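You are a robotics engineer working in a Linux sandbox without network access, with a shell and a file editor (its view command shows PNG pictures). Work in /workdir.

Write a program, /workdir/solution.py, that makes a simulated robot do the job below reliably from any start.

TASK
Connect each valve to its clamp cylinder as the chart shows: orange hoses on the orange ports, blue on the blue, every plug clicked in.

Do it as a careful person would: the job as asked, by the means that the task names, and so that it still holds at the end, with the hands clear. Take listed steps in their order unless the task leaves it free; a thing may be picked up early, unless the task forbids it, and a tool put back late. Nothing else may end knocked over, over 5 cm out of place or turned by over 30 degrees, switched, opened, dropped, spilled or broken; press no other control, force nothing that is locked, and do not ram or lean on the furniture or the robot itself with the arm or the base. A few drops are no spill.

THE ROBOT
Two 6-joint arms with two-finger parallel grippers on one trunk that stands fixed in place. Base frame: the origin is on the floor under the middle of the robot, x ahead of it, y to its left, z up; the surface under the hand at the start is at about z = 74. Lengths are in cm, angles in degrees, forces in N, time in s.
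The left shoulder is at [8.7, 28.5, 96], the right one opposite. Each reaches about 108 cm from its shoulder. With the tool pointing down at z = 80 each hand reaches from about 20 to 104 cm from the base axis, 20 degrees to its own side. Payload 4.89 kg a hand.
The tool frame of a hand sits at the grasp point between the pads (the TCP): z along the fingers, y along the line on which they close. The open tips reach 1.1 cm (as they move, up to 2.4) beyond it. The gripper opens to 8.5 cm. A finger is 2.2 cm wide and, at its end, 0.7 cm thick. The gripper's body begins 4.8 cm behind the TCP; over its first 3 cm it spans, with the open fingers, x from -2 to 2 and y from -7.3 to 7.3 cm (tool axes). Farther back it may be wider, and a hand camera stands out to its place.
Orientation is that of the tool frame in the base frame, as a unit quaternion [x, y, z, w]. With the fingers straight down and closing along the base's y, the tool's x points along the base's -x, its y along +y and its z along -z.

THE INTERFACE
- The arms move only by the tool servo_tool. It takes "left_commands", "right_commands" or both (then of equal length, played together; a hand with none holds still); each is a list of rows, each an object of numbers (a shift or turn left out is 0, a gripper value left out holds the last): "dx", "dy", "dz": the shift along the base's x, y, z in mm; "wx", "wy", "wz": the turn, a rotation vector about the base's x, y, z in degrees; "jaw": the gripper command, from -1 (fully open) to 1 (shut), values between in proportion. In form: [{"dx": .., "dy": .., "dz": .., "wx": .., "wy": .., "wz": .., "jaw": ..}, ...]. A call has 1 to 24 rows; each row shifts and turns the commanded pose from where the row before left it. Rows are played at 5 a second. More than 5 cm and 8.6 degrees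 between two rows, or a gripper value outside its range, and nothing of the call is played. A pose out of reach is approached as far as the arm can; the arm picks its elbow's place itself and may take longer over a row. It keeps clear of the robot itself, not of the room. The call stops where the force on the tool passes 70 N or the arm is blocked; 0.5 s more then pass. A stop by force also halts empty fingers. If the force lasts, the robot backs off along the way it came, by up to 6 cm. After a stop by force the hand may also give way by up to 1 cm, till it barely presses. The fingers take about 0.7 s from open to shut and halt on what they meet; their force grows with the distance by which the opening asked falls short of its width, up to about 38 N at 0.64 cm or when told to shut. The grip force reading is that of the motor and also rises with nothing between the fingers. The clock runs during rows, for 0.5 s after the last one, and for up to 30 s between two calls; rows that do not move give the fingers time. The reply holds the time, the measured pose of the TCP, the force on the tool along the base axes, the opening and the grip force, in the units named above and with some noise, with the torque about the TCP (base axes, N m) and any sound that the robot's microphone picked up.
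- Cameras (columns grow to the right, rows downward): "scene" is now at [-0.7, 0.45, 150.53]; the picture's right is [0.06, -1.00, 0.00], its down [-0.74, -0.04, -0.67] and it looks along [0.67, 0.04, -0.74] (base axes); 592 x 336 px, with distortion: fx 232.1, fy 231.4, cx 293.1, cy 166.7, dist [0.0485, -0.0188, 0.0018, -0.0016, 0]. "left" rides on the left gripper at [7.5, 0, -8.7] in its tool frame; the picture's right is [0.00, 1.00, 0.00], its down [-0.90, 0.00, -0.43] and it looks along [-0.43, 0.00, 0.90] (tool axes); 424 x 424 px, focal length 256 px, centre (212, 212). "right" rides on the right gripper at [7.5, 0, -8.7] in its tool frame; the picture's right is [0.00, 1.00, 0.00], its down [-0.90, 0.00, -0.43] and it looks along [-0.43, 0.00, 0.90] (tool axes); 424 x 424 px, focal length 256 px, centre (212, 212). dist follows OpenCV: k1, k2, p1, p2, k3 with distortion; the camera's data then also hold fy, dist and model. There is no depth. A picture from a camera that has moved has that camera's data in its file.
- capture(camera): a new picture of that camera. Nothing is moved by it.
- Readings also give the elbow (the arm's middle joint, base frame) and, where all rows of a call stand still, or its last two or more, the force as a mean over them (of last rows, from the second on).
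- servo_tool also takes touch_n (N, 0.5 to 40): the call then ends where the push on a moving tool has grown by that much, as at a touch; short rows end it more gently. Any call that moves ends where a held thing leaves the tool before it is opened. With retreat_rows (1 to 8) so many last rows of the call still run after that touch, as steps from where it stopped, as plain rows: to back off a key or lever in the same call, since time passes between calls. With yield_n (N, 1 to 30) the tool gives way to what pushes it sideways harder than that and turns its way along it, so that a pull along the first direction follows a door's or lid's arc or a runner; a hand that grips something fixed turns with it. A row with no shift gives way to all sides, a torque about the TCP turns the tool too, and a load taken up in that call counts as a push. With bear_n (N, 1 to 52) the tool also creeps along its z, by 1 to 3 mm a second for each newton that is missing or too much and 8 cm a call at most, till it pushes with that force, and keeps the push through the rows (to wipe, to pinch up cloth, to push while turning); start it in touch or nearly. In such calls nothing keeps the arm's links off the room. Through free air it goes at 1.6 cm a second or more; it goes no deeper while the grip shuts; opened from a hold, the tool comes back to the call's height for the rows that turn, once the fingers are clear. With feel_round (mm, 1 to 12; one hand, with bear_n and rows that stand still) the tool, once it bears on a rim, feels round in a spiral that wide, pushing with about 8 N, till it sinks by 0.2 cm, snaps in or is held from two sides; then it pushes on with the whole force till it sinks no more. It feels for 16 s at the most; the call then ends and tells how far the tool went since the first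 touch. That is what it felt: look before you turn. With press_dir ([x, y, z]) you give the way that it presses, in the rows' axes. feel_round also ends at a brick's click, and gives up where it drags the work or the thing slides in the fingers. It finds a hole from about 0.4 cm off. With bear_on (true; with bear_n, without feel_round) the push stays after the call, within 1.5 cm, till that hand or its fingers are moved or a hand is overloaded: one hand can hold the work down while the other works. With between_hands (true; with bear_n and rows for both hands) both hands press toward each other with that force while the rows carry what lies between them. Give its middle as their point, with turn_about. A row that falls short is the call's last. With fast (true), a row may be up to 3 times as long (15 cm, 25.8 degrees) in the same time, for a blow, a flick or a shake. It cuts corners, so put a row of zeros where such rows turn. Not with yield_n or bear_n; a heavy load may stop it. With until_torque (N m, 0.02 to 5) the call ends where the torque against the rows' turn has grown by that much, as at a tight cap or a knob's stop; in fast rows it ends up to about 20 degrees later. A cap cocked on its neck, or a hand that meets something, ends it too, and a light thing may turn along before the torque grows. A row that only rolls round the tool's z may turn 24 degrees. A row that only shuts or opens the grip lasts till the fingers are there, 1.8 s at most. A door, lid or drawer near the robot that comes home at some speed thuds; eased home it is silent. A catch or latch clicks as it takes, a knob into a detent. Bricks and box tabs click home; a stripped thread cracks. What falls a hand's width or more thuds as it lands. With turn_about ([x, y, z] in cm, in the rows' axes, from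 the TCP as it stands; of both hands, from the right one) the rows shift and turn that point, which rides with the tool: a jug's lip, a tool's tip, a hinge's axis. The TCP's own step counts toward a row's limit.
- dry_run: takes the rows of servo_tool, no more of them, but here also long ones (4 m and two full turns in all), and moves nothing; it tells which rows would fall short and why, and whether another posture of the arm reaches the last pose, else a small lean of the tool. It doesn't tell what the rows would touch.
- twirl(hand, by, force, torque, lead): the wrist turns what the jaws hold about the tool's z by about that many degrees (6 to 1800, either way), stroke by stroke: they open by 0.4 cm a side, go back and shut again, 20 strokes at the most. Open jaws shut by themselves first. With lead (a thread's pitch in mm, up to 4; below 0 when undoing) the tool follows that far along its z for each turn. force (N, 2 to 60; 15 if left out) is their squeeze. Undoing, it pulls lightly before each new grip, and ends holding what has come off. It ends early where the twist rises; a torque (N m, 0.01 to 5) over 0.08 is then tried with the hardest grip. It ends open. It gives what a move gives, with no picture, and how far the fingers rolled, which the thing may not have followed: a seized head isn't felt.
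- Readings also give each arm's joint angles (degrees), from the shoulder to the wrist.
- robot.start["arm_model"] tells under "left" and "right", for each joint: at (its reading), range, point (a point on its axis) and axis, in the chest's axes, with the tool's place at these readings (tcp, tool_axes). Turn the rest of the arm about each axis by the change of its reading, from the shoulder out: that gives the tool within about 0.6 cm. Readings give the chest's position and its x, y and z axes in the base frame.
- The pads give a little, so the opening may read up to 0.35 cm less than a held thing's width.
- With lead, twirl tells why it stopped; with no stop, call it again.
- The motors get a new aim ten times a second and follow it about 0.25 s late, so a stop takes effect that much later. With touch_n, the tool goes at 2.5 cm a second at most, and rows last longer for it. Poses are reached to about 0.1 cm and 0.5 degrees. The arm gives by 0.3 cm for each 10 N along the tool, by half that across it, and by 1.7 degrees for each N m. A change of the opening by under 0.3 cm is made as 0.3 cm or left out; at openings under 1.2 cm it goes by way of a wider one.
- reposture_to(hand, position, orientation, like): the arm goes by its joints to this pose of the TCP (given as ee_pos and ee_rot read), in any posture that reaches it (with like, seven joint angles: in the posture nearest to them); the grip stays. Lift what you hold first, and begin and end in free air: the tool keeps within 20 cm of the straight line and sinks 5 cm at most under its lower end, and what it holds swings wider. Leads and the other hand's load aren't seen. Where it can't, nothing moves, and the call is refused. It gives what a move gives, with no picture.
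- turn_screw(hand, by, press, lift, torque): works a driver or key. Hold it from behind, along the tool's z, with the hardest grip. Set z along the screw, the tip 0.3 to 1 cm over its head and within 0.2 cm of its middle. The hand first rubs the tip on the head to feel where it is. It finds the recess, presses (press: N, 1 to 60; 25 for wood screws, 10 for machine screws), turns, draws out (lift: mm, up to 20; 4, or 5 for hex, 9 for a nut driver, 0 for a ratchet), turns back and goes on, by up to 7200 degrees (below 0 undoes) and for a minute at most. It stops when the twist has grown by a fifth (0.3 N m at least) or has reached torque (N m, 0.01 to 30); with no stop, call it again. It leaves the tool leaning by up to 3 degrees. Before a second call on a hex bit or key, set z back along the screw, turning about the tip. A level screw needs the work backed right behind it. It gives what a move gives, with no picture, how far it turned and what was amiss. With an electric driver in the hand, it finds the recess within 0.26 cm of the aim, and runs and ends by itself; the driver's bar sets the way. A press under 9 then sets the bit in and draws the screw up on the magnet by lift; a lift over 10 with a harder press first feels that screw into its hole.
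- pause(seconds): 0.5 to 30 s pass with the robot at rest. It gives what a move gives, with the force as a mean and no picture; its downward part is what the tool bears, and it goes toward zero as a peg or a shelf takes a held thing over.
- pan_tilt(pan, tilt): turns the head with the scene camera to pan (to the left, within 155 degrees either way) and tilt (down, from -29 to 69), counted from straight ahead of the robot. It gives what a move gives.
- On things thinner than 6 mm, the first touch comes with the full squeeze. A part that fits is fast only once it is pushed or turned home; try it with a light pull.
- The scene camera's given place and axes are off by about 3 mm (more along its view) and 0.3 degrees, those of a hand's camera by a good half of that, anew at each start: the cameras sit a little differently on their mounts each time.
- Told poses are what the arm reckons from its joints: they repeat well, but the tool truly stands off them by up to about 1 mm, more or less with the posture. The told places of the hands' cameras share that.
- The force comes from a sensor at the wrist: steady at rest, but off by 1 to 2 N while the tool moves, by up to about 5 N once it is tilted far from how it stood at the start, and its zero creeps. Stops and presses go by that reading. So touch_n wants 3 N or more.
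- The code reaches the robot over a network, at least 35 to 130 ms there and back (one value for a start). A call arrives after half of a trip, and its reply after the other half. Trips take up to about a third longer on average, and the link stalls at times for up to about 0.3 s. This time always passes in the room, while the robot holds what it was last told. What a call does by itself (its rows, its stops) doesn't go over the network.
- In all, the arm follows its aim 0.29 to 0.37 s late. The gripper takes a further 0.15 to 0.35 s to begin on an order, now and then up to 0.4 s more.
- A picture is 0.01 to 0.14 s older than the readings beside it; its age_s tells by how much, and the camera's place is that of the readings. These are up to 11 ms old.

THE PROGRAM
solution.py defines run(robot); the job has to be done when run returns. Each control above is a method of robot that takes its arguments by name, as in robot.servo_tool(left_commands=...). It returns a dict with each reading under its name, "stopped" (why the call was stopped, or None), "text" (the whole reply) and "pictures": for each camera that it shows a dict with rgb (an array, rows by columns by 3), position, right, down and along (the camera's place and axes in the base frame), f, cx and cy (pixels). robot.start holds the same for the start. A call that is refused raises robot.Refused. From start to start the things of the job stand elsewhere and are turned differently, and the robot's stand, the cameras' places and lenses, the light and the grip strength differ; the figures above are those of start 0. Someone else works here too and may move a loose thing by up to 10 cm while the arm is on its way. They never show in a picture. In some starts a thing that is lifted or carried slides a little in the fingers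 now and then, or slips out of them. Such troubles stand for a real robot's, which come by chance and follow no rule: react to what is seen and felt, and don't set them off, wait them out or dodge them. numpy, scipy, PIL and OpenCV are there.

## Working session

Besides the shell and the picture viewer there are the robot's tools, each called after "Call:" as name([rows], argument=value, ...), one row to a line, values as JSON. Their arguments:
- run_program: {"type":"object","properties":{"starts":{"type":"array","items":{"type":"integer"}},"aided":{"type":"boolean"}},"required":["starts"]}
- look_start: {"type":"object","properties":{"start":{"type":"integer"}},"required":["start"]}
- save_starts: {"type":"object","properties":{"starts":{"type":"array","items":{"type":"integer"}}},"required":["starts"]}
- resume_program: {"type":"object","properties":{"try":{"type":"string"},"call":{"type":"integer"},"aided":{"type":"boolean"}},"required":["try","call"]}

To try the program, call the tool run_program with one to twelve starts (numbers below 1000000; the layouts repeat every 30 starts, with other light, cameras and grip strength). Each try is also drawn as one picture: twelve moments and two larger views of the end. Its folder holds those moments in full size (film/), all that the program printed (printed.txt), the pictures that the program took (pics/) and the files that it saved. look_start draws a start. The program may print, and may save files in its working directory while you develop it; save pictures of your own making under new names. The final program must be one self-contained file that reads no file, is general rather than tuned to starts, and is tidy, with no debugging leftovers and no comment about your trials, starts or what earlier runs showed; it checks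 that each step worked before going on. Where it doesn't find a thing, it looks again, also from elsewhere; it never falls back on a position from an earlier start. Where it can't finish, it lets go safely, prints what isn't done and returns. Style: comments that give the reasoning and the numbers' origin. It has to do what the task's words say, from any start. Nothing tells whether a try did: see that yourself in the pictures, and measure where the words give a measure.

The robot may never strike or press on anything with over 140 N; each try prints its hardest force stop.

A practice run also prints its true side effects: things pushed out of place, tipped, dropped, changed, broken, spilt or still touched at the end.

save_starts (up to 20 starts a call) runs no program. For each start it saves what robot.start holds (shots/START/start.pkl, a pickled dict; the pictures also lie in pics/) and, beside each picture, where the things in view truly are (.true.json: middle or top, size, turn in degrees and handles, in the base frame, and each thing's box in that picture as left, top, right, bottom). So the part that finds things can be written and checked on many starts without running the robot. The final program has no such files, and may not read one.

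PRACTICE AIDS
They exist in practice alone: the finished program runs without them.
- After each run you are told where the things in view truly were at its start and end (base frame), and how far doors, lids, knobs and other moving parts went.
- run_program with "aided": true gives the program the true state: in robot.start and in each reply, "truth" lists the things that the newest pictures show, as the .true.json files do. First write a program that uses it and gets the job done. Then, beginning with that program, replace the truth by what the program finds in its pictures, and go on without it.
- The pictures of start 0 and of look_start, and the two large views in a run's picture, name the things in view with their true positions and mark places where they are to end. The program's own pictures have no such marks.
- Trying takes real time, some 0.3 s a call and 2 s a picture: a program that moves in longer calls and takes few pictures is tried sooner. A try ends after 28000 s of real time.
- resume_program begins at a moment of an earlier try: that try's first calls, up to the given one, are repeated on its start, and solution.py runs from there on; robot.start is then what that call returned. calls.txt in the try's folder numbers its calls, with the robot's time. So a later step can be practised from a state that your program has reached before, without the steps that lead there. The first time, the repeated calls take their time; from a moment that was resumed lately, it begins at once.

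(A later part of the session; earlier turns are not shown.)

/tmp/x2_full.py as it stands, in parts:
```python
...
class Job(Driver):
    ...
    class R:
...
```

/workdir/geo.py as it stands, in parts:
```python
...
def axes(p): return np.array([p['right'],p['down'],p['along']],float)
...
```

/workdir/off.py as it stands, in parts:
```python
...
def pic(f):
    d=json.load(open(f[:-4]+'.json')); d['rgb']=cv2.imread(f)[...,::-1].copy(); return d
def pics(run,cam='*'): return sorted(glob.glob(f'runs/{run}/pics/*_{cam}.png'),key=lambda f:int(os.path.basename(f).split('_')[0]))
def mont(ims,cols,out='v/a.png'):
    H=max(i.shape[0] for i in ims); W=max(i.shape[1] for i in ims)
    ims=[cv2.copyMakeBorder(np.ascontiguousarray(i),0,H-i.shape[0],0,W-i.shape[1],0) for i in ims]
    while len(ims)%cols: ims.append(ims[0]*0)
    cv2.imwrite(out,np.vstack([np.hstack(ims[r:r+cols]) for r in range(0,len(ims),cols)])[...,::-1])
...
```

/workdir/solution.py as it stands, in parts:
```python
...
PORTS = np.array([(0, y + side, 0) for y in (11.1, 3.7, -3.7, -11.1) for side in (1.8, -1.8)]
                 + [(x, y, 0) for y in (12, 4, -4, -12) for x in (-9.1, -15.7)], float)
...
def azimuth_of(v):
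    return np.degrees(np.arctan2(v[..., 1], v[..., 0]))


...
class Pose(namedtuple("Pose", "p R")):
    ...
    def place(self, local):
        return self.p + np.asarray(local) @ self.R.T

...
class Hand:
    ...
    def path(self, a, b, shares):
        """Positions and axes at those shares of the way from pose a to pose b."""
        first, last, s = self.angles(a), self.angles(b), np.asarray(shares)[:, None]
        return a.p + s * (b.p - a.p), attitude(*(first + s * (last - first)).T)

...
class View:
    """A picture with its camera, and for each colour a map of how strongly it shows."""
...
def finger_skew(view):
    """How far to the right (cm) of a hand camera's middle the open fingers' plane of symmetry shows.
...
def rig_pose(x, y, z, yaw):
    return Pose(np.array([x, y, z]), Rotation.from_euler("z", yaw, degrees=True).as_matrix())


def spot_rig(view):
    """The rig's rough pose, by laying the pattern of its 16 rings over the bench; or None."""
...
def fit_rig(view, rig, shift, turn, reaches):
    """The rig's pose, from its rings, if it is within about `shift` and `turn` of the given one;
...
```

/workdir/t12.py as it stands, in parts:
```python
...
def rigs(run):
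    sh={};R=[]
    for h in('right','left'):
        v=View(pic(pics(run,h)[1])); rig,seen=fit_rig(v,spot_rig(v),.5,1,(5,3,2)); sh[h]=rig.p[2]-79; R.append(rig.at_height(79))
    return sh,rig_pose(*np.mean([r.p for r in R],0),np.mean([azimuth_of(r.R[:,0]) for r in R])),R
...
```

Call:
run_program(starts=[135,137,138,140,141,142,143,146,148,149,154,158])

```text
start 135: the program ran to its end; ended at 848 s after 446 calls; force stops 0; side effects: none; picture: runs/052_start135/film.png
truly, at the start (base frame, cm): orange air hose middle [55.5, -38.2, 74.4]; orange hose plug middle [48.3, -29.6, 74.8], turned 26.0 degrees; orange hose plug middle [52.4, -27.2, 74.8], turned 28.0 degrees; blue air hose middle [32.5, 17.5, 74.4]; blue hose plug middle [36.5, 7.0, 74.8], turned -147.0 degrees; blue hose plug middle [40.4, 9.5, 74.8], turned -147.0 degrees; orange air hose middle [56.2, 30.7, 74.4]; orange hose plug middle [56.7, 19.5, 74.8], turned -166.0 degrees; orange hose plug middle [61.2, 20.6, 74.8], turned -166.0 degrees; blue air hose middle [59.8, -40.9, 75.1]; blue hose plug middle [60.8, -30.1, 74.8], turned 180.0 degrees; blue hose plug middle [64.8, -31.5, 74.9], turned 147.0 degrees; orange air hose middle [70.5, -35.6, 74.4]; orange hose plug middle [67.8, -24.6, 74.8], turned 2.0 degrees; orange hose plug middle [72.4, -24.5, 74.8], turned 3.0 degrees; blue air hose middle [67.7, 32.7, 74.4]
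truly, at the end (base frame, cm): orange air hose middle [69.8, -10.6, 90.2]; orange hose plug middle [74.9, -6.9, 80.1], turned -151.0 degrees; orange hose plug middle [65.8, -17.0, 80.1], turned -109.0 degrees; blue air hose middle [67.7, 2.5, 90.2]; blue hose plug middle [59.2, 7.0, 80.1], turned 145.0 degrees; blue hose plug middle [74.9, -3.1, 80.1], turned 165.0 degrees; orange air hose middle [71.4, -1.1, 90.1]; orange hose plug middle [74.9, 7.9, 80.1], turned 31.0 degrees; orange hose plug middle [65.8, -9.0, 80.1], turned 79.0 degrees; blue air hose middle [68.0, -3.6, 89.7]; blue hose plug middle [59.2, -9.0, 80.1], turned -12.0 degrees; blue hose plug middle [74.9, 4.3, 80.1], turned 47.0 degrees; orange air hose middle [70.5, 4.2, 91.0]; orange hose plug middle [74.9, 0.6, 80.1], turned 165.0 degrees; orange hose plug middle [65.8, 7.0, 80.1], turned 116.0 degrees; blue air hose middle [67.4, -9.1, 89.5]
The chart shows V1 to C3, V2 to C1, V3 to C4, V4 to C2
All eight hoses are on, every plug clicked in.

start 137: the program ran to its end; ended at 792 s after 427 calls; force stops 0; side effects: none; picture: runs/052_start137/film.png
truly, at the start (base frame, cm): orange air hose middle [45.4, -33.6, 74.4]; orange hose plug middle [49.1, -23.0, 74.8], turned -31.0 degrees; orange hose plug middle [53.1, -25.4, 74.8], turned -31.0 degrees; blue air hose middle [43.3, 28.8, 74.4]; blue hose plug middle [45.2, 17.7, 74.8], turned -158.0 degrees; blue hose plug middle [49.5, 19.5, 74.8], turned -158.0 degrees; orange air hose middle [66.8, 32.5, 74.4]; orange hose plug middle [61.9, 23.1, 74.8], turned 152.0 degrees; orange hose plug middle [66.0, 21.0, 74.8], turned 152.0 degrees; blue air hose middle [60.2, -35.6, 74.4]; blue hose plug middle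 [62.1, -24.5, 74.8], turned -22.0 degrees; blue hose plug middle [66.4, -26.2, 74.8], turned -21.0 degrees; orange air hose middle [75.9, -33.8, 74.4]; orange hose plug middle [71.6, -23.4, 74.8], turned 11.0 degrees; orange hose plug middle [76.1, -22.6, 74.8], turned 11.0 degrees; blue air hose middle [72.9, 38.6, 74.4]
truly, at the end (base frame, cm): orange air hose middle [74.1, -2.7, 90.4]; orange hose plug middle [70.8, 4.0, 80.1], turned -41.0 degrees; orange hose plug middle [79.9, -9.3, 80.1], turned -179.0 degrees; blue air hose middle [72.3, -4.1, 89.5]; blue hose plug middle [64.3, 4.0, 80.1], turned 76.0 degrees; blue hose plug middle [79.9, -12.9, 80.1], turned 65.0 degrees; orange air hose middle [75.9, 5.7, 89.9]; orange hose plug middle [79.9, 5.5, 80.1], turned -46.0 degrees; orange hose plug middle [70.8, 12.0, 80.1], turned 46.0 degrees; blue air hose middle [71.3, 5.9, 90.0]; blue hose plug middle [79.9, 1.9, 80.1], turned 135.0 degrees; blue hose plug middle [64.2, 12.0, 80.1], turned 159.0 degrees; orange air hose middle [74.7, -5.5, 90.2]; orange hose plug middle [79.9, -1.9, 80.1], turned -165.0 degrees; orange hose plug middle [70.8, -12.0, 80.1], turned -107.0 degrees; blue air hose middle [73.0, 1.9, 89.8]
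The chart shows V1 to C3, V2 to C1, V3 to C4, V4 to C2
All eight hoses are on, every plug clicked in.

start 138: the program ran to its end; ended at 843 s after 449 calls; force stops 0; side effects: none; picture: runs/052_start138/film.png
truly, at the start (base frame, cm): orange air hose middle [58.1, -23.0, 74.4]; orange hose plug middle [52.6, -13.2, 74.8], turned 18.0 degrees; orange hose plug middle [57.0, -11.8, 74.8], turned 18.0 degrees; blue air hose middle [46.0, 22.3, 74.4]; blue hose plug middle [47.4, 11.2, 74.8], turned -161.0 degrees; blue hose plug middle [51.8, 12.7, 74.8], turned -161.0 degrees; orange air hose middle [59.2, 30.5, 74.4]; orange hose plug middle [62.5, 19.8, 74.8], turned -151.0 degrees; orange hose plug middle [66.6, 22.0, 74.8], turned -151.0 degrees; blue air hose middle [67.2, -30.9, 74.4]; blue hose plug middle [67.6, -19.7, 74.8], turned -13.0 degrees; blue hose plug middle [72.0, -20.7, 74.8], turned -13.0 degrees; orange air hose middle [77.9, -39.0, 74.4]; orange hose plug middle [77.2, -27.8, 74.8], turned -9.0 degrees; orange hose plug middle [81.8, -28.5, 74.8], turned -8.0 degrees; blue air hose middle [70.8, 30.6, 74.4]
truly, at the end (base frame, cm): orange air hose middle [80.6, -2.1, 90.4]; orange hose plug middle [84.9, -9.3, 80.1], turned 179.0 degrees; orange hose plug middle [75.8, 4.0, 80.1], turned 179.0 degrees; blue air hose middle [78.5, 1.4, 89.8]; blue hose plug middle [84.9, 9.2, 80.2], turned 15.0 degrees; blue hose plug middle [69.2, -4.0, 80.1], turned 50.0 degrees; orange air hose middle [79.8, -5.4, 90.0]; orange hose plug middle [84.9, -1.9, 80.1], turned 11.0 degrees; orange hose plug middle [75.8, -12.0, 80.1], turned 75.0 degrees; blue air hose middle [77.3, -4.1, 89.5]; blue hose plug middle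 [84.9, -12.9, 80.1], turned 150.0 degrees; blue hose plug middle [69.2, 4.0, 80.1], turned 165.0 degrees; orange air hose middle [80.3, 9.3, 90.9]; orange hose plug middle [84.9, 5.5, 80.1], turned 135.0 degrees; orange hose plug middle [75.8, 12.0, 80.1], turned 110.0 degrees; blue air hose middle [76.7, -9.1, 90.4]
The chart shows V1 to C3, V2 to C1, V3 to C4, V4 to C2
All eight hoses are on, every plug clicked in.

start 140: the program ran to its end; ended at 2563 s after 1488 calls; force stops 0; side effects: none; picture: runs/052_start140/film.png
truly, at the start (base frame, cm): orange air hose middle [42.0, -23.0, 74.4]; orange hose plug middle [43.2, -11.8, 74.8], turned -18.0 degrees; orange hose plug middle [47.6, -13.3, 74.8], turned -18.0 degrees; blue air hose middle [56.6, 41.4, 74.4]; blue hose plug middle [54.4, 30.4, 74.8], turned -180.0 degrees; blue hose plug middle [59.0, 30.5, 74.8], turned -180.0 degrees; orange air hose middle [63.8, 41.5, 74.4]; orange hose plug middle [63.3, 30.3, 74.8], turned -171.0 degrees; orange hose plug middle [67.8, 31.0, 74.8], turned -171.0 degrees; blue air hose middle [56.5, -28.1, 75.2]; blue hose plug middle [51.1, -19.0, 74.9], turned -140.0 degrees; blue hose plug middle [53.1, -17.7, 74.9], turned -170.0 degrees; orange air hose middle [62.5, -26.0, 74.4]; orange hose plug middle [63.2, -14.6, 74.8], turned -15.0 degrees; orange hose plug middle [67.9, -16.3, 74.8], turned -15.0 degrees; blue air hose middle [72.0, 43.6, 74.4]
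truly, at the end (base frame, cm): orange air hose middle [78.1, 14.1, 84.6]; orange hose plug middle [79.9, 10.5, 80.1], turned 130.0 degrees; orange hose plug middle [70.8, 17.0, 80.1], turned 179.0 degrees; blue air hose middle [72.0, -1.3, 89.8]; blue hose plug middle [64.2, -7.0, 80.1], turned -169.0 degrees; blue hose plug middle [79.9, -0.5, 80.1], turned 163.0 degrees; orange air hose middle [74.8, -0.6, 90.4]; orange hose plug middle [79.9, 3.1, 80.1], turned 77.0 degrees; orange hose plug middle [70.8, -7.0, 80.1], turned 5.0 degrees; blue air hose middle [71.3, 0.1, 89.5]; blue hose plug middle [64.2, 9.0, 80.1], turned 2.0 degrees; blue hose plug middle [79.9, -7.9, 80.1], turned -64.0 degrees; orange air hose middle [75.2, 2.4, 90.5]; orange hose plug middle [79.9, -4.3, 80.1], turned 88.0 degrees; orange hose plug middle [70.8, 9.0, 80.1], turned 173.0 degrees; blue air hose middle [74.4, 5.7, 88.1]
The chart shows V1 to C3, V2 to C1, V3 to C4, V4 to C2
Trouble: the plug is not where it should be
Trouble: the plug did not click in
Trouble: the plug did not click in
Trouble: the plug did not click in
Trouble: the plug did not click in
Trouble: the plug did not click in
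Trouble: the plug did not click in
Trouble: the plug did not click in
Trouble: the plug did not click in
Trouble: the plug did not click in
Trouble: the plug did not click in
Trouble: the plug did not click in
Trouble: the plug did not click in
Trouble: the plug did not click in
Trouble: the plug did not click in
Trouble: the plug did not click in
Trouble: the plug did not click in
Trouble: the plug did not click in
Trouble: the plug did not click in
All eight hoses are on, every plug clicked in.

start 141: the program ran to its end; ended at 902 s after 480 calls; force stops 0; side effects: none; picture: runs/052_start141/film.png
truly, at the start (base frame, cm): orange air hose middle [45.7, -25.4, 74.4]; orange hose plug middle [47.9, -14.4, 74.8], turned -23.0 degrees; orange hose plug middle [52.2, -16.2, 74.8], turned -23.0 degrees; blue air hose middle [56.1, 28.3, 74.4]; blue hose plug middle [47.5, 21.1, 74.8], turned 142.0 degrees; blue hose plug middle [51.1, 18.2, 74.8], turned 142.0 degrees; orange air hose middle [64.8, 34.7, 74.4]; orange hose plug middle [61.8, 24.0, 74.8], turned 175.0 degrees; orange hose plug middle [64.9, 23.5, 74.8], turned 171.0 degrees; blue air hose middle [63.4, -34.7, 74.4]; blue hose plug middle [62.2, -23.5, 74.8], turned -6.0 degrees; blue hose plug middle [66.8, -24.0, 74.8], turned -6.0 degrees; orange air hose middle [71.9, -35.2, 74.4]; orange hose plug middle [71.2, -24.0, 74.8], turned -8.0 degrees; orange hose plug middle [75.7, -24.6, 74.8], turned -8.0 degrees; blue air hose middle [77.3, 38.7, 74.8]
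truly, at the end (base frame, cm): orange air hose middle [75.6, 9.2, 91.0]; orange hose plug middle [79.9, 5.5, 80.1], turned 165.0 degrees; orange hose plug middle [70.8, 12.0, 80.1], turned 133.0 degrees; blue air hose middle [72.9, 1.5, 89.8]; blue hose plug middle [79.9, 9.3, 80.1], turned 45.0 degrees; blue hose plug middle [64.2, -4.0, 80.1], turned 19.0 degrees; orange air hose middle [75.1, -5.6, 90.4]; orange hose plug middle [79.9, -1.9, 80.1], turned 12.0 degrees; orange hose plug middle [70.8, -12.0, 80.1], turned 75.0 degrees; blue air hose middle [71.6, -9.5, 90.3]; blue hose plug middle [79.9, -5.5, 80.1], turned -166.0 degrees; blue hose plug middle [64.2, -12.0, 80.1], turned -166.0 degrees; orange air hose middle [76.4, 4.0, 90.0]; orange hose plug middle [79.9, 12.9, 80.1], turned -147.0 degrees; orange hose plug middle [70.8, -4.0, 80.1], turned 165.0 degrees; blue air hose middle [71.9, -5.0, 89.3]
The chart shows V1 to C3, V2 to C1, V3 to C4, V4 to C2
Trouble: the plug is not where it should be
All eight hoses are on, every plug clicked in.

start 142: the program ran to its end; ended at 867 s after 450 calls; force stops 0; side effects: none; picture: runs/052_start142/film.png
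truly, at the start (base frame, cm): orange air hose middle [45.9, -31.8, 74.4]; orange hose plug middle [46.8, -20.6, 74.8], turned -16.0 degrees; orange hose plug middle [51.2, -21.9, 74.8], turned -16.0 degrees; blue air hose middle [50.4, 33.0, 74.6]; blue hose plug middle [44.1, 23.8, 74.8], turned 157.0 degrees; blue hose plug middle [47.2, 22.3, 74.9], turned 153.0 degrees; orange air hose middle [55.0, 31.3, 74.7]; orange hose plug middle [57.4, 20.3, 74.8], turned -156.0 degrees; orange hose plug middle [61.4, 22.2, 74.8], turned -157.0 degrees; blue air hose middle [62.0, -35.5, 74.4]; blue hose plug middle [63.0, -24.3, 74.8], turned -17.0 degrees; blue hose plug middle [67.4, -25.6, 74.8], turned -17.0 degrees; orange air hose middle [74.6, -31.2, 74.4]; orange hose plug middle [72.1, -20.2, 74.8], turned 1.0 degrees; orange hose plug middle [76.7, -20.1, 74.8], turned 1.0 degrees; blue air hose middle [77.9, 30.6, 74.4]
truly, at the end (base frame, cm): orange air hose middle [75.0, 4.3, 90.2]; orange hose plug middle [79.9, 12.8, 80.1], turned -151.0 degrees; orange hose plug middle [70.8, -4.0, 80.1], turned 165.0 degrees; blue air hose middle [72.4, -11.4, 89.8]; blue hose plug middle [79.9, -5.5, 80.1], turned 13.0 degrees; blue hose plug middle [64.3, -12.0, 80.2], turned 60.0 degrees; orange air hose middle [74.8, -6.0, 90.6]; orange hose plug middle [79.9, -1.9, 80.1], turned 1.0 degrees; orange hose plug middle [70.8, -12.0, 80.1], turned 68.0 degrees; blue air hose middle [72.1, 4.9, 85.2]; blue hose plug middle [79.9, 1.9, 80.1], turned 136.0 degrees; blue hose plug middle [64.2, 12.0, 80.1], turned 170.0 degrees; orange air hose middle [75.0, -2.3, 90.3]; orange hose plug middle [79.9, -9.3, 80.1], turned 180.0 degrees; orange hose plug middle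 [70.8, 4.0, 80.1], turned 146.0 degrees; blue air hose middle [72.3, 2.2, 89.4]
The chart shows V1 to C3, V2 to C1, V3 to C4, V4 to C2
Trouble: the fingers shut on no plug
All eight hoses are on, every plug clicked in.

start 143: the program ran to its end; ended at 913 s after 465 calls; force stops 0; side effects: none; picture: runs/052_start143/film.png
truly, at the start (base frame, cm): orange air hose middle [54.9, -38.1, 74.4]; orange hose plug middle [54.4, -26.9, 74.8], turned -9.0 degrees; orange hose plug middle [59.0, -27.6, 74.8], turned -9.0 degrees; blue air hose middle [48.1, 25.9, 74.4]; blue hose plug middle [48.2, 14.7, 74.8], turned -167.0 degrees; blue hose plug middle [52.7, 15.7, 74.8], turned -167.0 degrees; orange air hose middle [67.0, 27.7, 74.4]; orange hose plug middle [68.2, 16.6, 74.8], turned -162.0 degrees; orange hose plug middle [72.6, 18.0, 74.8], turned -162.0 degrees; blue air hose middle [67.9, -38.5, 74.4]; blue hose plug middle [68.7, -27.3, 74.8], turned -16.0 degrees; blue hose plug middle [73.1, -28.6, 74.8], turned -16.0 degrees; orange air hose middle [79.6, -37.6, 74.4]; orange hose plug middle [77.8, -26.5, 74.8], turned -3.0 degrees; orange hose plug middle [82.4, -26.7, 74.8], turned -3.0 degrees; blue air hose middle [78.5, 32.5, 74.4]
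truly, at the end (base frame, cm): orange air hose middle [78.9, -10.4, 89.9]; orange hose plug middle [84.9, -6.9, 80.1], turned -165.0 degrees; orange hose plug middle [75.8, -17.0, 80.1], turned -105.0 degrees; blue air hose middle [78.0, -3.5, 89.8]; blue hose plug middle [84.9, 4.3, 80.1], turned 15.0 degrees; blue hose plug middle [69.2, -9.0, 80.1], turned 49.0 degrees; orange air hose middle [81.4, -1.1, 90.0]; orange hose plug middle [84.9, 7.9, 80.1], turned 30.0 degrees; orange hose plug middle [75.8, -9.0, 80.1], turned 79.0 degrees; blue air hose middle [77.1, -9.1, 89.6]; blue hose plug middle [84.9, -17.8, 80.1], turned 149.0 degrees; blue hose plug middle [69.2, -1.0, 80.1], turned 162.0 degrees; orange air hose middle [80.3, -7.2, 90.5]; orange hose plug middle [84.9, -14.3, 80.1], turned 180.0 degrees; orange hose plug middle [75.8, -1.0, 80.1], turned 180.0 degrees; blue air hose middle [76.6, -14.3, 90.3]
The chart shows V1 to C3, V2 to C1, V3 to C4, V4 to C2
Trouble: the plug is not where it should be
All eight hoses are on, every plug clicked in.

start 146: the program ran to its end; ended at 877 s after 460 calls; force stops 0; side effects: none; picture: runs/052_start146/film.png
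truly, at the start (base frame, cm): orange air hose middle [51.3, -31.9, 74.4]; orange hose plug middle [47.5, -21.3, 74.8], turned 8.0 degrees; orange hose plug middle [52.0, -20.7, 74.8], turned 8.0 degrees; blue air hose middle [43.6, 32.5, 74.4]; blue hose plug middle [44.7, 21.3, 74.8], turned -162.0 degrees; blue hose plug middle [49.1, 22.7, 74.8], turned -162.0 degrees; orange air hose middle [55.8, 32.8, 74.4]; orange hose plug middle [55.5, 21.5, 74.8], turned -170.0 degrees; orange hose plug middle [60.0, 22.4, 74.8], turned -170.0 degrees; blue air hose middle [60.4, -37.1, 74.4]; blue hose plug middle [58.5, -26.1, 74.8], turned -2.0 degrees; blue hose plug middle [63.1, -26.2, 74.8], turned -2.0 degrees; orange air hose middle [66.7, -30.6, 74.4]; orange hose plug middle [65.0, -19.5, 74.8], turned -4.0 degrees; orange hose plug middle [69.6, -19.7, 74.8], turned -3.0 degrees; blue air hose middle [64.2, 33.0, 74.4]
truly, at the end (base frame, cm): orange air hose middle [70.3, -5.3, 90.6]; orange hose plug middle [74.9, -1.9, 80.1], turned -165.0 degrees; orange hose plug middle [65.8, -12.0, 80.1], turned -111.0 degrees; blue air hose middle [67.1, -4.9, 89.4]; blue hose plug middle [59.2, 4.0, 80.1], turned 157.0 degrees; blue hose plug middle [74.9, -12.9, 80.1], turned 68.0 degrees; orange air hose middle [71.7, 3.6, 90.0]; orange hose plug middle [74.9, 12.8, 80.1], turned 31.0 degrees; orange hose plug middle [65.8, -4.0, 80.1], turned 85.0 degrees; blue air hose middle [66.1, -8.9, 90.3]; blue hose plug middle [74.9, -5.5, 80.1], turned -165.0 degrees; blue hose plug middle [59.2, -12.0, 80.1], turned -164.0 degrees; orange air hose middle [69.7, 8.5, 90.9]; orange hose plug middle [74.9, 5.5, 80.1], turned 135.0 degrees; orange hose plug middle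 [65.8, 12.0, 80.1], turned 165.0 degrees; blue air hose middle [68.5, 1.5, 89.7]
The chart shows V1 to C3, V2 to C1, V3 to C4, V4 to C2
Trouble: the plug did not click in
All eight hoses are on, every plug clicked in.

start 148: the program ran to its end; ended at 1141 s after 632 calls; force stops 0; side effects: none; picture: runs/052_start148/film.png
truly, at the start (base frame, cm): orange air hose middle [40.9, -30.5, 74.4]; orange hose plug middle [42.3, -19.4, 74.8], turned -19.0 degrees; orange hose plug middle [46.7, -20.9, 74.8], turned -19.0 degrees; blue air hose middle [49.6, 32.2, 74.4]; blue hose plug middle [43.9, 22.7, 74.8], turned 162.0 degrees; blue hose plug middle [47.8, 21.1, 74.8], turned 160.0 degrees; orange air hose middle [67.9, 30.7, 75.2]; orange hose plug middle [61.1, 22.2, 74.9], turned -47.0 degrees; orange hose plug middle [63.2, 21.1, 74.9], turned -18.0 degrees; blue air hose middle [51.1, -31.8, 74.4]; blue hose plug middle [52.1, -20.6, 74.8], turned -17.0 degrees; blue hose plug middle [56.5, -22.0, 74.8], turned -17.0 degrees; orange air hose middle [59.8, -32.5, 74.4]; orange hose plug middle [61.1, -21.3, 74.8], turned -19.0 degrees; orange hose plug middle [65.5, -22.8, 74.8], turned -18.0 degrees; blue air hose middle [70.8, 30.9, 74.4]
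truly, at the end (base frame, cm): orange air hose middle [70.4, -5.7, 90.6]; orange hose plug middle [65.8, -12.0, 80.1], turned 75.0 degrees; orange hose plug middle [74.9, -1.9, 80.1], turned 14.0 degrees; blue air hose middle [68.5, 1.4, 89.7]; blue hose plug middle [74.9, 9.3, 80.1], turned 16.0 degrees; blue hose plug middle [59.2, -4.0, 80.1], turned 63.0 degrees; orange air hose middle [70.8, -2.2, 90.5]; orange hose plug middle [74.9, -9.3, 80.1], turned -91.0 degrees; orange hose plug middle [65.8, 4.0, 80.1], turned -89.0 degrees; blue air hose middle [67.4, 7.4, 90.2]; blue hose plug middle [74.9, 1.9, 80.2], turned 135.0 degrees; blue hose plug middle [59.2, 12.0, 80.1], turned 140.0 degrees; orange air hose middle [69.7, 8.5, 90.9]; orange hose plug middle [74.9, 5.5, 80.1], turned 136.0 degrees; orange hose plug middle [65.8, 12.0, 80.1], turned 155.0 degrees; blue air hose middle [67.0, -5.0, 89.4]
The chart shows V1 to C3, V2 to C1, V3 to C4, V4 to C2
Trouble: a move ended early: stopped in row 8 (left hand): the held thing left the tool; the commanded pose is now the measured one
All eight hoses are on, every plug clicked in.

start 149: the program ran to its end; ended at 1018 s after 548 calls; force stops 0; side effects: none; picture: runs/052_start149/film.png
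truly, at the start (base frame, cm): orange air hose middle [65.3, -29.5, 74.4]; orange hose plug middle [56.0, -22.9, 74.8], turned 42.0 degrees; orange hose plug middle [60.9, -18.9, 74.8], turned 35.0 degrees; blue air hose middle [54.3, 34.1, 74.4]; blue hose plug middle [49.3, 24.0, 74.8], turned 165.0 degrees; blue hose plug middle [53.7, 22.9, 74.8], turned 165.0 degrees; orange air hose middle [65.1, 41.3, 74.4]; orange hose plug middle [61.5, 30.6, 74.8], turned 173.0 degrees; orange hose plug middle [66.1, 30.1, 74.8], turned 173.0 degrees; blue air hose middle [68.0, -8.7, 78.6]; blue hose plug middle [70.0, -19.7, 75.0], turned 21.0 degrees; blue hose plug middle [77.7, -14.7, 75.2], turned 37.0 degrees; orange air hose middle [84.1, -30.2, 74.4]; orange hose plug middle [77.7, -21.0, 74.8], turned 23.0 degrees; orange hose plug middle [81.9, -19.2, 74.8], turned 23.0 degrees; blue air hose middle [84.1, 40.5, 74.4]
truly, at the end (base frame, cm): orange air hose middle [79.8, 2.9, 90.5]; orange hose plug middle [84.9, -4.2, 80.2], turned -179.0 degrees; orange hose plug middle [75.8, 9.0, 80.1], turned 180.0 degrees; blue air hose middle [77.0, -4.6, 90.4]; blue hose plug middle [84.9, -0.5, 80.1], turned -5.0 degrees; blue hose plug middle [69.3, -7.0, 80.2], turned 61.0 degrees; orange air hose middle [81.0, 9.5, 90.1]; orange hose plug middle [84.9, 17.8, 80.2], turned 31.0 degrees; orange hose plug middle [75.8, 1.0, 80.1], turned 79.0 degrees; blue air hose middle [77.7, 7.8, 89.7]; blue hose plug middle [84.9, 14.3, 80.1], turned -135.0 degrees; blue hose plug middle [69.2, 1.0, 80.1], turned -135.0 degrees; orange air hose middle [79.0, -0.7, 89.8]; orange hose plug middle [84.9, 3.1, 80.1], turned -180.0 degrees; orange hose plug middle [75.8, -7.0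, 80.1], turned -107.0 degrees; blue air hose middle [76.9, 9.8, 89.8]
The chart shows V1 to C3, V2 to C1, V3 to C4, V4 to C2
Trouble: the plug is not where it should be
All eight hoses are on, every plug clicked in.

start 154: the program ran to its end; ended at 1257 s after 683 calls; force stops 0; side effects: none; picture: runs/052_start154/film.png
truly, at the start (base frame, cm): orange air hose middle [49.0, -33.9, 74.4]; orange hose plug middle [50.0, -22.7, 74.8], turned -17.0 degrees; orange hose plug middle [54.4, -24.0, 74.8], turned -17.0 degrees; blue air hose middle [52.4, 20.0, 74.4]; blue hose plug middle [46.2, 10.6, 74.8], turned 158.0 degrees; blue hose plug middle [50.5, 8.9, 74.8], turned 158.0 degrees; orange air hose middle [69.6, 26.3, 74.4]; orange hose plug middle [64.2, 16.5, 74.8], turned 163.0 degrees; orange hose plug middle [68.6, 15.1, 74.8], turned 163.0 degrees; blue air hose middle [67.3, -37.4, 74.4]; blue hose plug middle [64.6, -26.5, 74.8], turned 2.0 degrees; blue hose plug middle [69.2, -26.3, 74.8], turned 2.0 degrees; orange air hose middle [81.3, -36.0, 74.7]; orange hose plug middle [78.3, -25.1, 74.8], turned 5.0 degrees; orange hose plug middle [81.8, -25.1, 74.9], turned 10.0 degrees; blue air hose middle [78.0, 29.9, 74.4]
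truly, at the end (base frame, cm): orange air hose middle [79.9, 4.0, 90.9]; orange hose plug middle [84.9, 0.5, 80.2], turned 135.0 degrees; orange hose plug middle [75.8, 7.0, 80.1], turned 129.0 degrees; blue air hose middle [78.4, -3.4, 89.8]; blue hose plug middle [84.9, 4.2, 80.1], turned 16.0 degrees; blue hose plug middle [69.3, -8.9, 80.2], turned 56.0 degrees; orange air hose middle [81.5, -1.0, 90.1]; orange hose plug middle [84.9, 7.9, 80.1], turned 30.0 degrees; orange hose plug middle [75.8, -8.9, 80.1], turned 85.0 degrees; blue air hose middle [77.2, 2.2, 90.2]; blue hose plug middle [84.9, -3.1, 80.1], turned 135.0 degrees; blue hose plug middle [69.2, 7.0, 80.1], turned 174.0 degrees; orange air hose middle [79.2, -10.6, 89.9]; orange hose plug middle [84.9, -6.9, 80.1], turned -162.0 degrees; orange hose plug middle [75.8, -17.0, 80.1], turned -100.0 degrees; blue air hose middle [76.6, -14.2, 90.4]
The chart shows V1 to C3, V2 to C1, V3 to C4, V4 to C2
Trouble: the plug is not where it should be
Trouble: the plug is not where it should be
All eight hoses are on, every plug clicked in.

start 158: the program ran to its end; ended at 1371 s after 768 calls; force stops 0; side effects: none; picture: runs/052_start158/film.png
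truly, at the start (base frame, cm): orange air hose middle [51.0, -43.3, 74.4]; orange hose plug middle [45.5, -33.4, 74.8], turned 17.0 degrees; orange hose plug middle [49.9, -32.1, 74.8], turned 17.0 degrees; blue air hose middle [59.2, 27.1, 74.7]; blue hose plug middle [51.9, 18.6, 74.8], turned 151.0 degrees; blue hose plug middle [55.5, 16.6, 74.9], turned 148.0 degrees; orange air hose middle [62.4, 24.0, 76.2]; orange hose plug middle [62.9, 13.2, 74.8], turned -164.0 degrees; orange hose plug middle [66.8, 14.0, 75.0], turned 115.0 degrees; blue air hose middle [64.7, -43.7, 74.6]; blue hose plug middle [61.6, -32.8, 74.8], turned 6.0 degrees; blue hose plug middle [64.3, -32.9, 74.9], turned 16.0 degrees; orange air hose middle [70.2, -42.1, 74.7]; orange hose plug middle [71.0, -31.3, 74.8], turned -17.0 degrees; orange hose plug middle [74.1, -31.5, 74.8], turned -10.0 degrees; blue air hose middle [72.6, 21.3, 74.4]
truly, at the end (base frame, cm): orange air hose middle [75.1, -1.3, 90.9]; orange hose plug middle [79.9, -4.5, 80.1], turned 135.0 degrees; orange hose plug middle [70.8, 2.0, 80.1], turned 133.0 degrees; blue air hose middle [70.6, -15.5, 89.1]; blue hose plug middle [79.9, -22.9, 80.1], turned -115.0 degrees; blue hose plug middle [64.2, -6.0, 80.1], turned -8.0 degrees; orange air hose middle [72.3, -15.0, 87.8]; orange hose plug middle [70.8, -22.0, 80.1], turned 47.0 degrees; orange hose plug middle [79.9, -11.9, 80.1], turned 10.0 degrees; blue air hose middle [71.8, -16.4, 90.0]; blue hose plug middle [79.9, -15.5, 80.1], turned -164.0 degrees; blue hose plug middle [64.2, -22.0, 80.1], turned -154.0 degrees; orange air hose middle [74.9, -12.7, 90.5]; orange hose plug middle [79.9, -19.3, 80.1], turned 46.0 degrees; orange hose plug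 middle [70.8, -6.0, 80.1], turned 164.0 degrees; blue air hose middle [73.5, -8.1, 89.7]
The chart shows V1 to C3, V2 to C1, V3 to C4, V4 to C2
Trouble: the plug is not where it should be
Trouble: the plug is not where it should be
Trouble: the plug is not where it should be
Trouble: the plug did not click in
All eight hoses are on, every plug clicked in.
```

View /workdir/runs/052_start140/film.png

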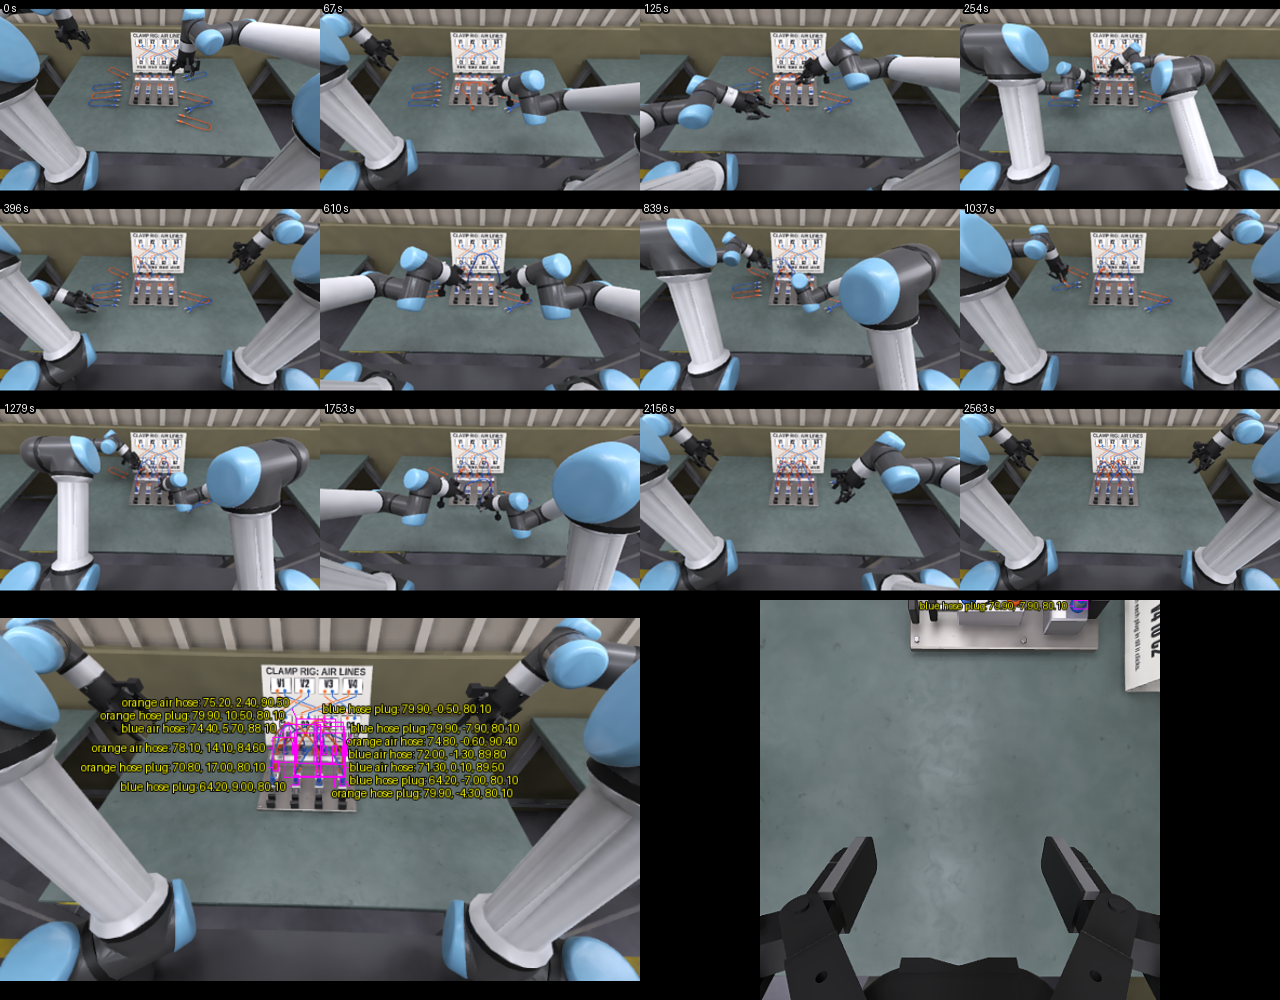

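```bash
cd /workdir && cat > u4.py <<'E'
from off import *
from solution import *
run=sys.argv[1]
sh={};rigs=[]
for h in('right','left'):
    v=View(pic(pics(run,h)[1])); k=finger_skew(v); v.position-=k*v.axes[0]; r=fit_rig(v,spot_rig(v),.5,1,(5,3,2))[0]; sh[h]=np.array([-k,0,r.p[2]-79]); rigs.append(np.r_[r.p[:2],79,azimuth_of(r.R[:,0])])
print(sh,rigs)
rig=rig_pose(*np.mean(rigs,0))
calls=[l.split() for l in open(f'runs/{run}/calls.txt')]
caps=[(i,c) for i,c in enumerate(calls) if 'capture' in c]
fs=pics(run); fs=fs[len(fs)-len(caps):]
hov=[]
for k,((i,c),f) in enumerate(zip(caps,fs)):
    if k+1<len(caps) and caps[k+1][0]==i+1:
        v=View(pic(f))
        if v.position[2]<100:
            n=(caps[k+2][0]-i) if k+2<len(caps) else 0
            row=[]
            for ff,h in ((f,'left'),(fs[k+1],'right')):
                v=View(pic(ff)); v.position+=sh[h]@v.axes
                x,y,z=v.axes[0],v.axes[1],v.axes[2]
                # tool axes from the camera's
                a=np.radians(25.4); tz=np.cos(a)*z-np.sin(a)*y; tx=-np.cos(a)*y-np.sin(a)*z
                tcp=v.position-7.5*tx+8.7*tz
                idx=np.linalg.norm(rig.place(PORTS)[:,:2]-tcp[:2],axis=1).argmin()
                r1,s1=fit_rig(v,rig,.3,.05,(11,7,4,2)); r0,s0=fit_rig(v,rig,.2,.05,(5,3,2))
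                row.append("%s p%2d lean %4.0f %s seen %.2f d %.2f"%(h[0],idx,azimuth_of(-tz),r1.p-rig.p,s1[idx],np.linalg.norm(r1.p-r0.p)))
            print(c[0],c[1],n,*row,os.path.basename(f)); hov+=[f,fs[k+1]]
json.dump(hov,open('v/hov.json','w'))
E
python u4.py 052_start140
```

```text
{'right': array([ 0.05,  0.  , -0.16]), 'left': array([-0.05,  0.  ,  0.04])} [array([79.85,  4.92, 79.  ,  0.1 ]), array([79.95,  5.13, 79.  ,  0.04])]
68 140.5 33 l p 8 lean  136 [ 0.09  0.02 -0.  ] seen 0.96 d 0.00 r p 2 lean -135 [ 0.01 -0.03  0.03] seen 1.00 d 0.00 086_left.png
112 217.7 26 l p 8 lean  136 [0.09 0.01 0.01] seen 0.94 d 0.00 r p 2 lean  -90 [-0.04 -0.01  0.  ] seen 0.98 d 0.01 137_left.png
183 345.9 18 l p 9 lean  121 [0.04 0.04 0.04] seen 0.79 d 0.00 r p 3 lean -135 [ 0.02 -0.03  0.01] seen 0.98 d 0.00 216_left.png
250 461.5 24 l p 1 lean  105 [ 0.04 -0.   -0.03] seen 0.96 d 0.00 r p13 lean -135 [-0.07  0.04  0.06] seen 0.96 d 0.00 288_left.png
285 524.5 17 l p 1 lean   75 [ 0.01 -0.02 -0.04] seen 0.88 d 0.00 r p13 lean -135 [-0.06  0.01  0.07] seen 0.96 d 0.01 326_left.png
313 572.1 24 l p 1 lean   75 [ 0.02 -0.03 -0.07] seen 0.81 d 0.01 r p13 lean -180 [-0.02 -0.   -0.01] seen 1.00 d 0.00 355_left.png
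352 637.9 18 l p 1 lean  120 [ 0.06 -0.   -0.03] seen 0.94 d 0.00 r p13 lean  180 [-0.01  0.01  0.  ] seen 1.00 d 0.00 396_left.png
382 689.9 18 l p 1 lean   75 [ 0.02 -0.06 -0.11] seen 0.94 d 0.00 r p13 lean -180 [-0.01 -0.01 -0.01] seen 1.00 d 0.00 428_left.png
412 740.8 18 l p 1 lean  120 [ 0.06 -0.02 -0.03] seen 0.94 d 0.01 r p13 lean -180 [-0.01  0.   -0.01] seen 1.00 d 0.00 459_left.png
441 790.1 18 l p 1 lean   90 [ 0.03 -0.02 -0.02] seen 0.65 d 0.00 r p13 lean -180 [-0.01  0.01  0.01] seen 1.00 d 0.00 489_left.png
471 841.5 18 l p 1 lean  105 [ 0.04  0.01 -0.04] seen 0.96 d 0.00 r p13 lean -180 [-0.01 -0.01 -0.  ] seen 1.00 d 0.00 521_left.png
501 893.4 18 l p 1 lean   75 [ 0.02 -0.02 -0.04] seen 0.94 d 0.00 r p13 lean  180 [-0.01  0.01  0.01] seen 1.00 d 0.00 552_left.png
530 943.2 19 l p15 lean  135 [0.02 0.03 0.09] seen 0.94 d 0.01 r p 5 lean  -75 [-0.08 -0.   -0.02] seen 1.00 d 0.00 582_left.png
620 1093.7 18 l p 4 lean  165 [0.12 0.03 0.08] seen 0.96 d 0.00 r p14 lean  -89 [-0.07 -0.04  0.  ] seen 0.92 d 0.00 675_left.png
685 1209.8 27 l p 1 lean  105 [ 0.07 -0.01 -0.03] seen 0.96 d 0.01 r p13 lean -150 [-0.05  0.05 -0.04] seen 1.00 d 0.00 741_left.png
723 1277.2 28 l p 1 lean   75 [ 0.02 -0.01  0.01] seen 0.94 d 0.00 r p13 lean -150 [-0.04  0.04 -0.06] seen 1.00 d 0.00 780_left.png
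763 1348.3 29 l p 1 lean  120 [ 0.07 -0.01 -0.01] seen 0.94 d 0.00 r p13 lean -150 [-0.05  0.05 -0.04] seen 0.98 d 0.00 822_left.png
804 1422.8 27 l p 1 lean   75 [0.   0.02 0.03] seen 0.90 d 0.01 r p13 lean -150 [-0.04  0.02 -0.05] seen 1.00 d 0.01 864_left.png
843 1490.5 27 l p 1 lean  120 [ 0.08 -0.02  0.  ] seen 0.94 d 0.00 r p13 lean -150 [-0.04  0.04 -0.06] seen 1.00 d 0.00 903_left.png
881 1557.7 17 l p 1 lean   90 [0.02 0.01 0.01] seen 0.75 d 0.00 r p13 lean -150 [-0.05  0.06 -0.05] seen 0.98 d 0.00 942_left.png
910 1608.4 29 l p 1 lean  105 [ 0.06 -0.   -0.01] seen 0.98 d 0.01 r p13 lean -150 [-0.03  0.05 -0.01] seen 1.00 d 0.00 972_left.png
951 1683.0 33 l p 1 lean   75 [ 0.01 -0.02 -0.  ] seen 0.94 d 0.01 r p13 lean -150 [-0.04  0.05 -0.02] seen 0.98 d 0.00 1014_left.png
996 1762.8 20 l p 1 lean   75 [ 0.03 -0.02 -0.  ] seen 0.92 d 0.00 r p13 lean  165 [ 0.02 -0.   -0.01] seen 0.98 d 0.00 1060_left.png
1086 1910.5 17 l p 0 lean  120 [ 0.02 -0.02 -0.06] seen 0.85 d 0.00 r p12 lean -180 [ 0.03 -0.   -0.04] seen 0.46 d 0.00 1151_left.png
1150 2019.4 16 l p10 lean  180 [ 0.13  0.02 -0.04] seen 1.00 d 0.00 r p 6 lean  -89 [-0.05 -0.03 -0.05] seen 0.98 d 0.00 1216_left.png
1446 2488.4 19 l p11 lean -179 [0.09 0.   0.01] seen 1.00 d 0.01 r p 7 lean -120 [-0.03 -0.03 -0.14] seen 0.85 d 0.00 1516_left.png
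```

```bash
cd /workdir && python - <<'E'
from off import *
h=json.load(open('v/hov.json'))
L=h[0::2]
mont([pic(f)['rgb'][60:360,82:342] for f in L[:24]],8)
E
sed -n 250,290p runs/052_start140/calls.txt | awk '{printf "%s:%s:%s ",$1,$2,substr($4,1,3)}'
```

```text
250:461.5:cap 251:461.6:cap 252:463.0:ser 253:466.7:ser 254:470.2:ser 255:471.5:ser 256:472.4:ser 257:473.9:ser 258:477.7:ser 259:480.7:ser 260:484.6:ser 261:485.5:ser 262:487.4:ser 263:488.7:ser 264:491.2:ser 265:492.3:ser 266:493.8:ser 267:497.3:ser 268:500.2:ser 269:502.1:ser 270:503.4:ser 271:507.4:ser 272:507.5:dry 273:508.9:ser 274:509.0:cap 275:509.2:dry 276:510.7:ser 277:510.7:cap 278:511.1:dry 279:512.1:ser 280:515.2:ser 281:516.7:ser 282:518.6:ser 283:521.5:ser 284:524.4:ser 285:524.5:cap 286:524.6:cap 287:526.0:ser 288:529.2:ser 289:532.0:ser 290:535.9:ser 
```

View /workdir/v/a.png

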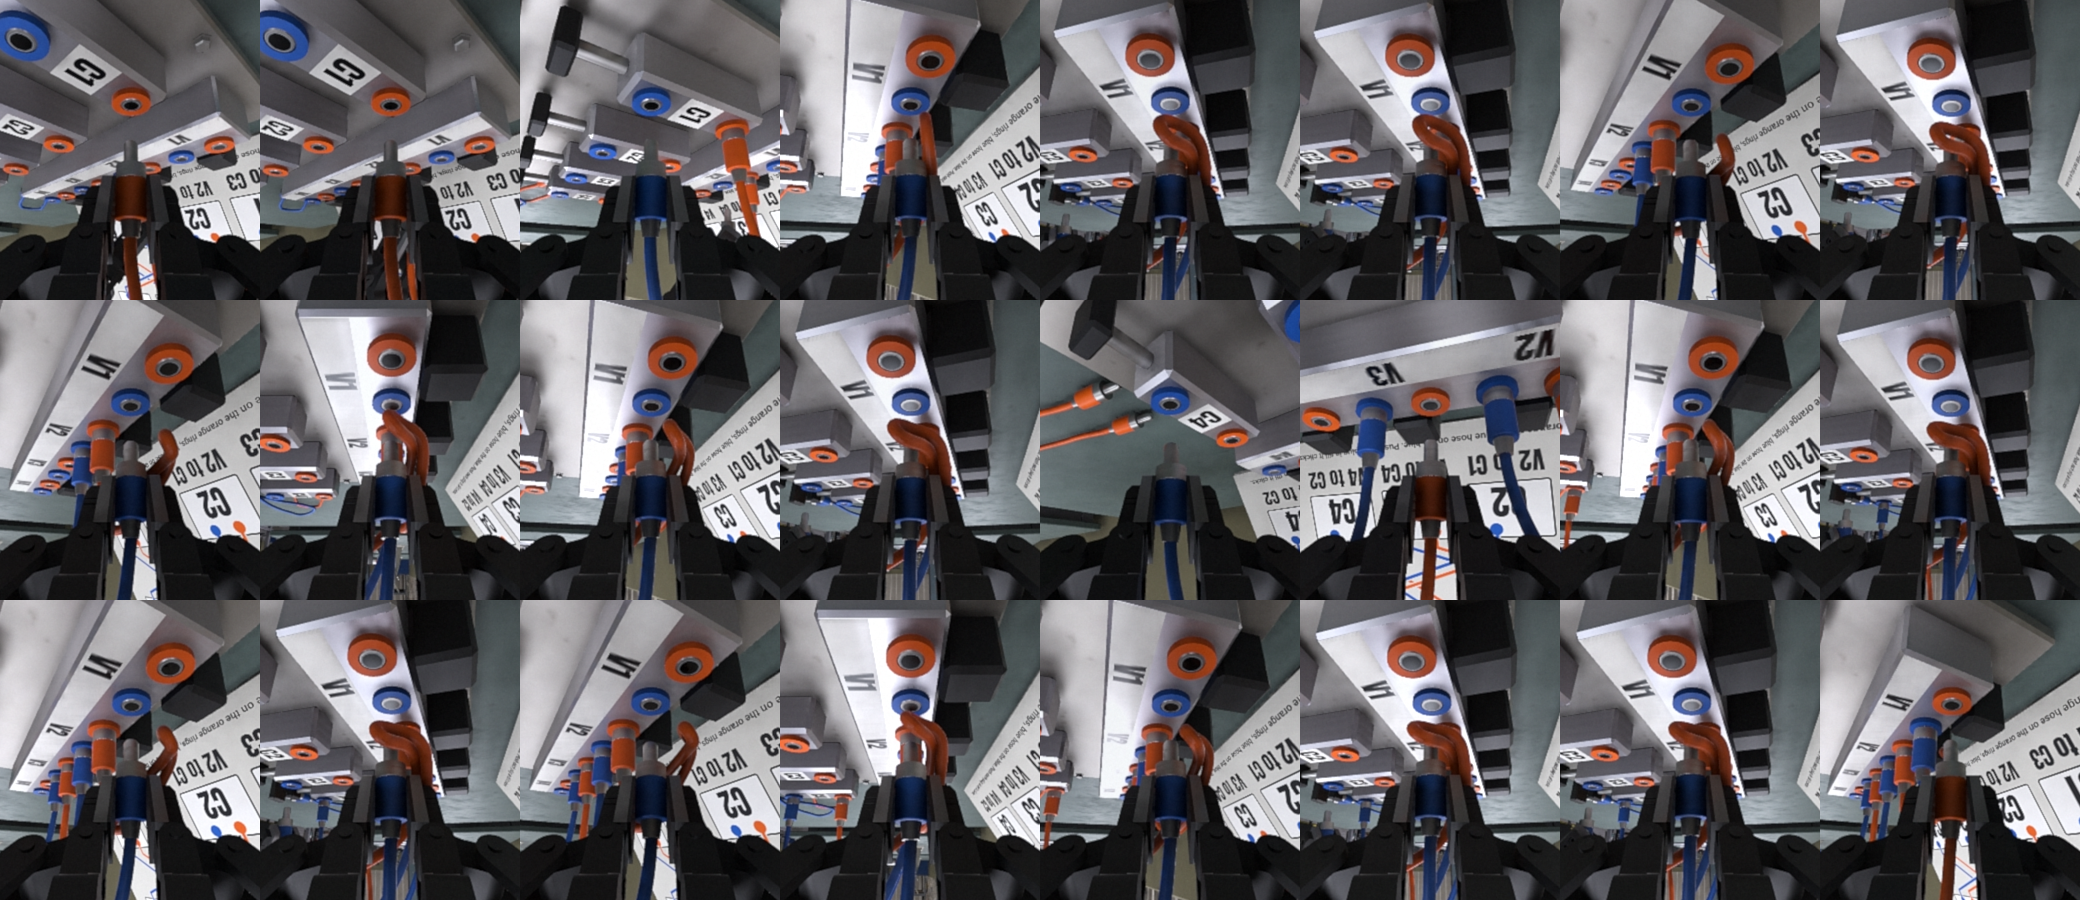

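Call:
save_starts(starts=[140])

```text
shots/140: start.pkl, pics/000_scene.true.json, pics/000_right.true.json, pics/000_left.true.json
```

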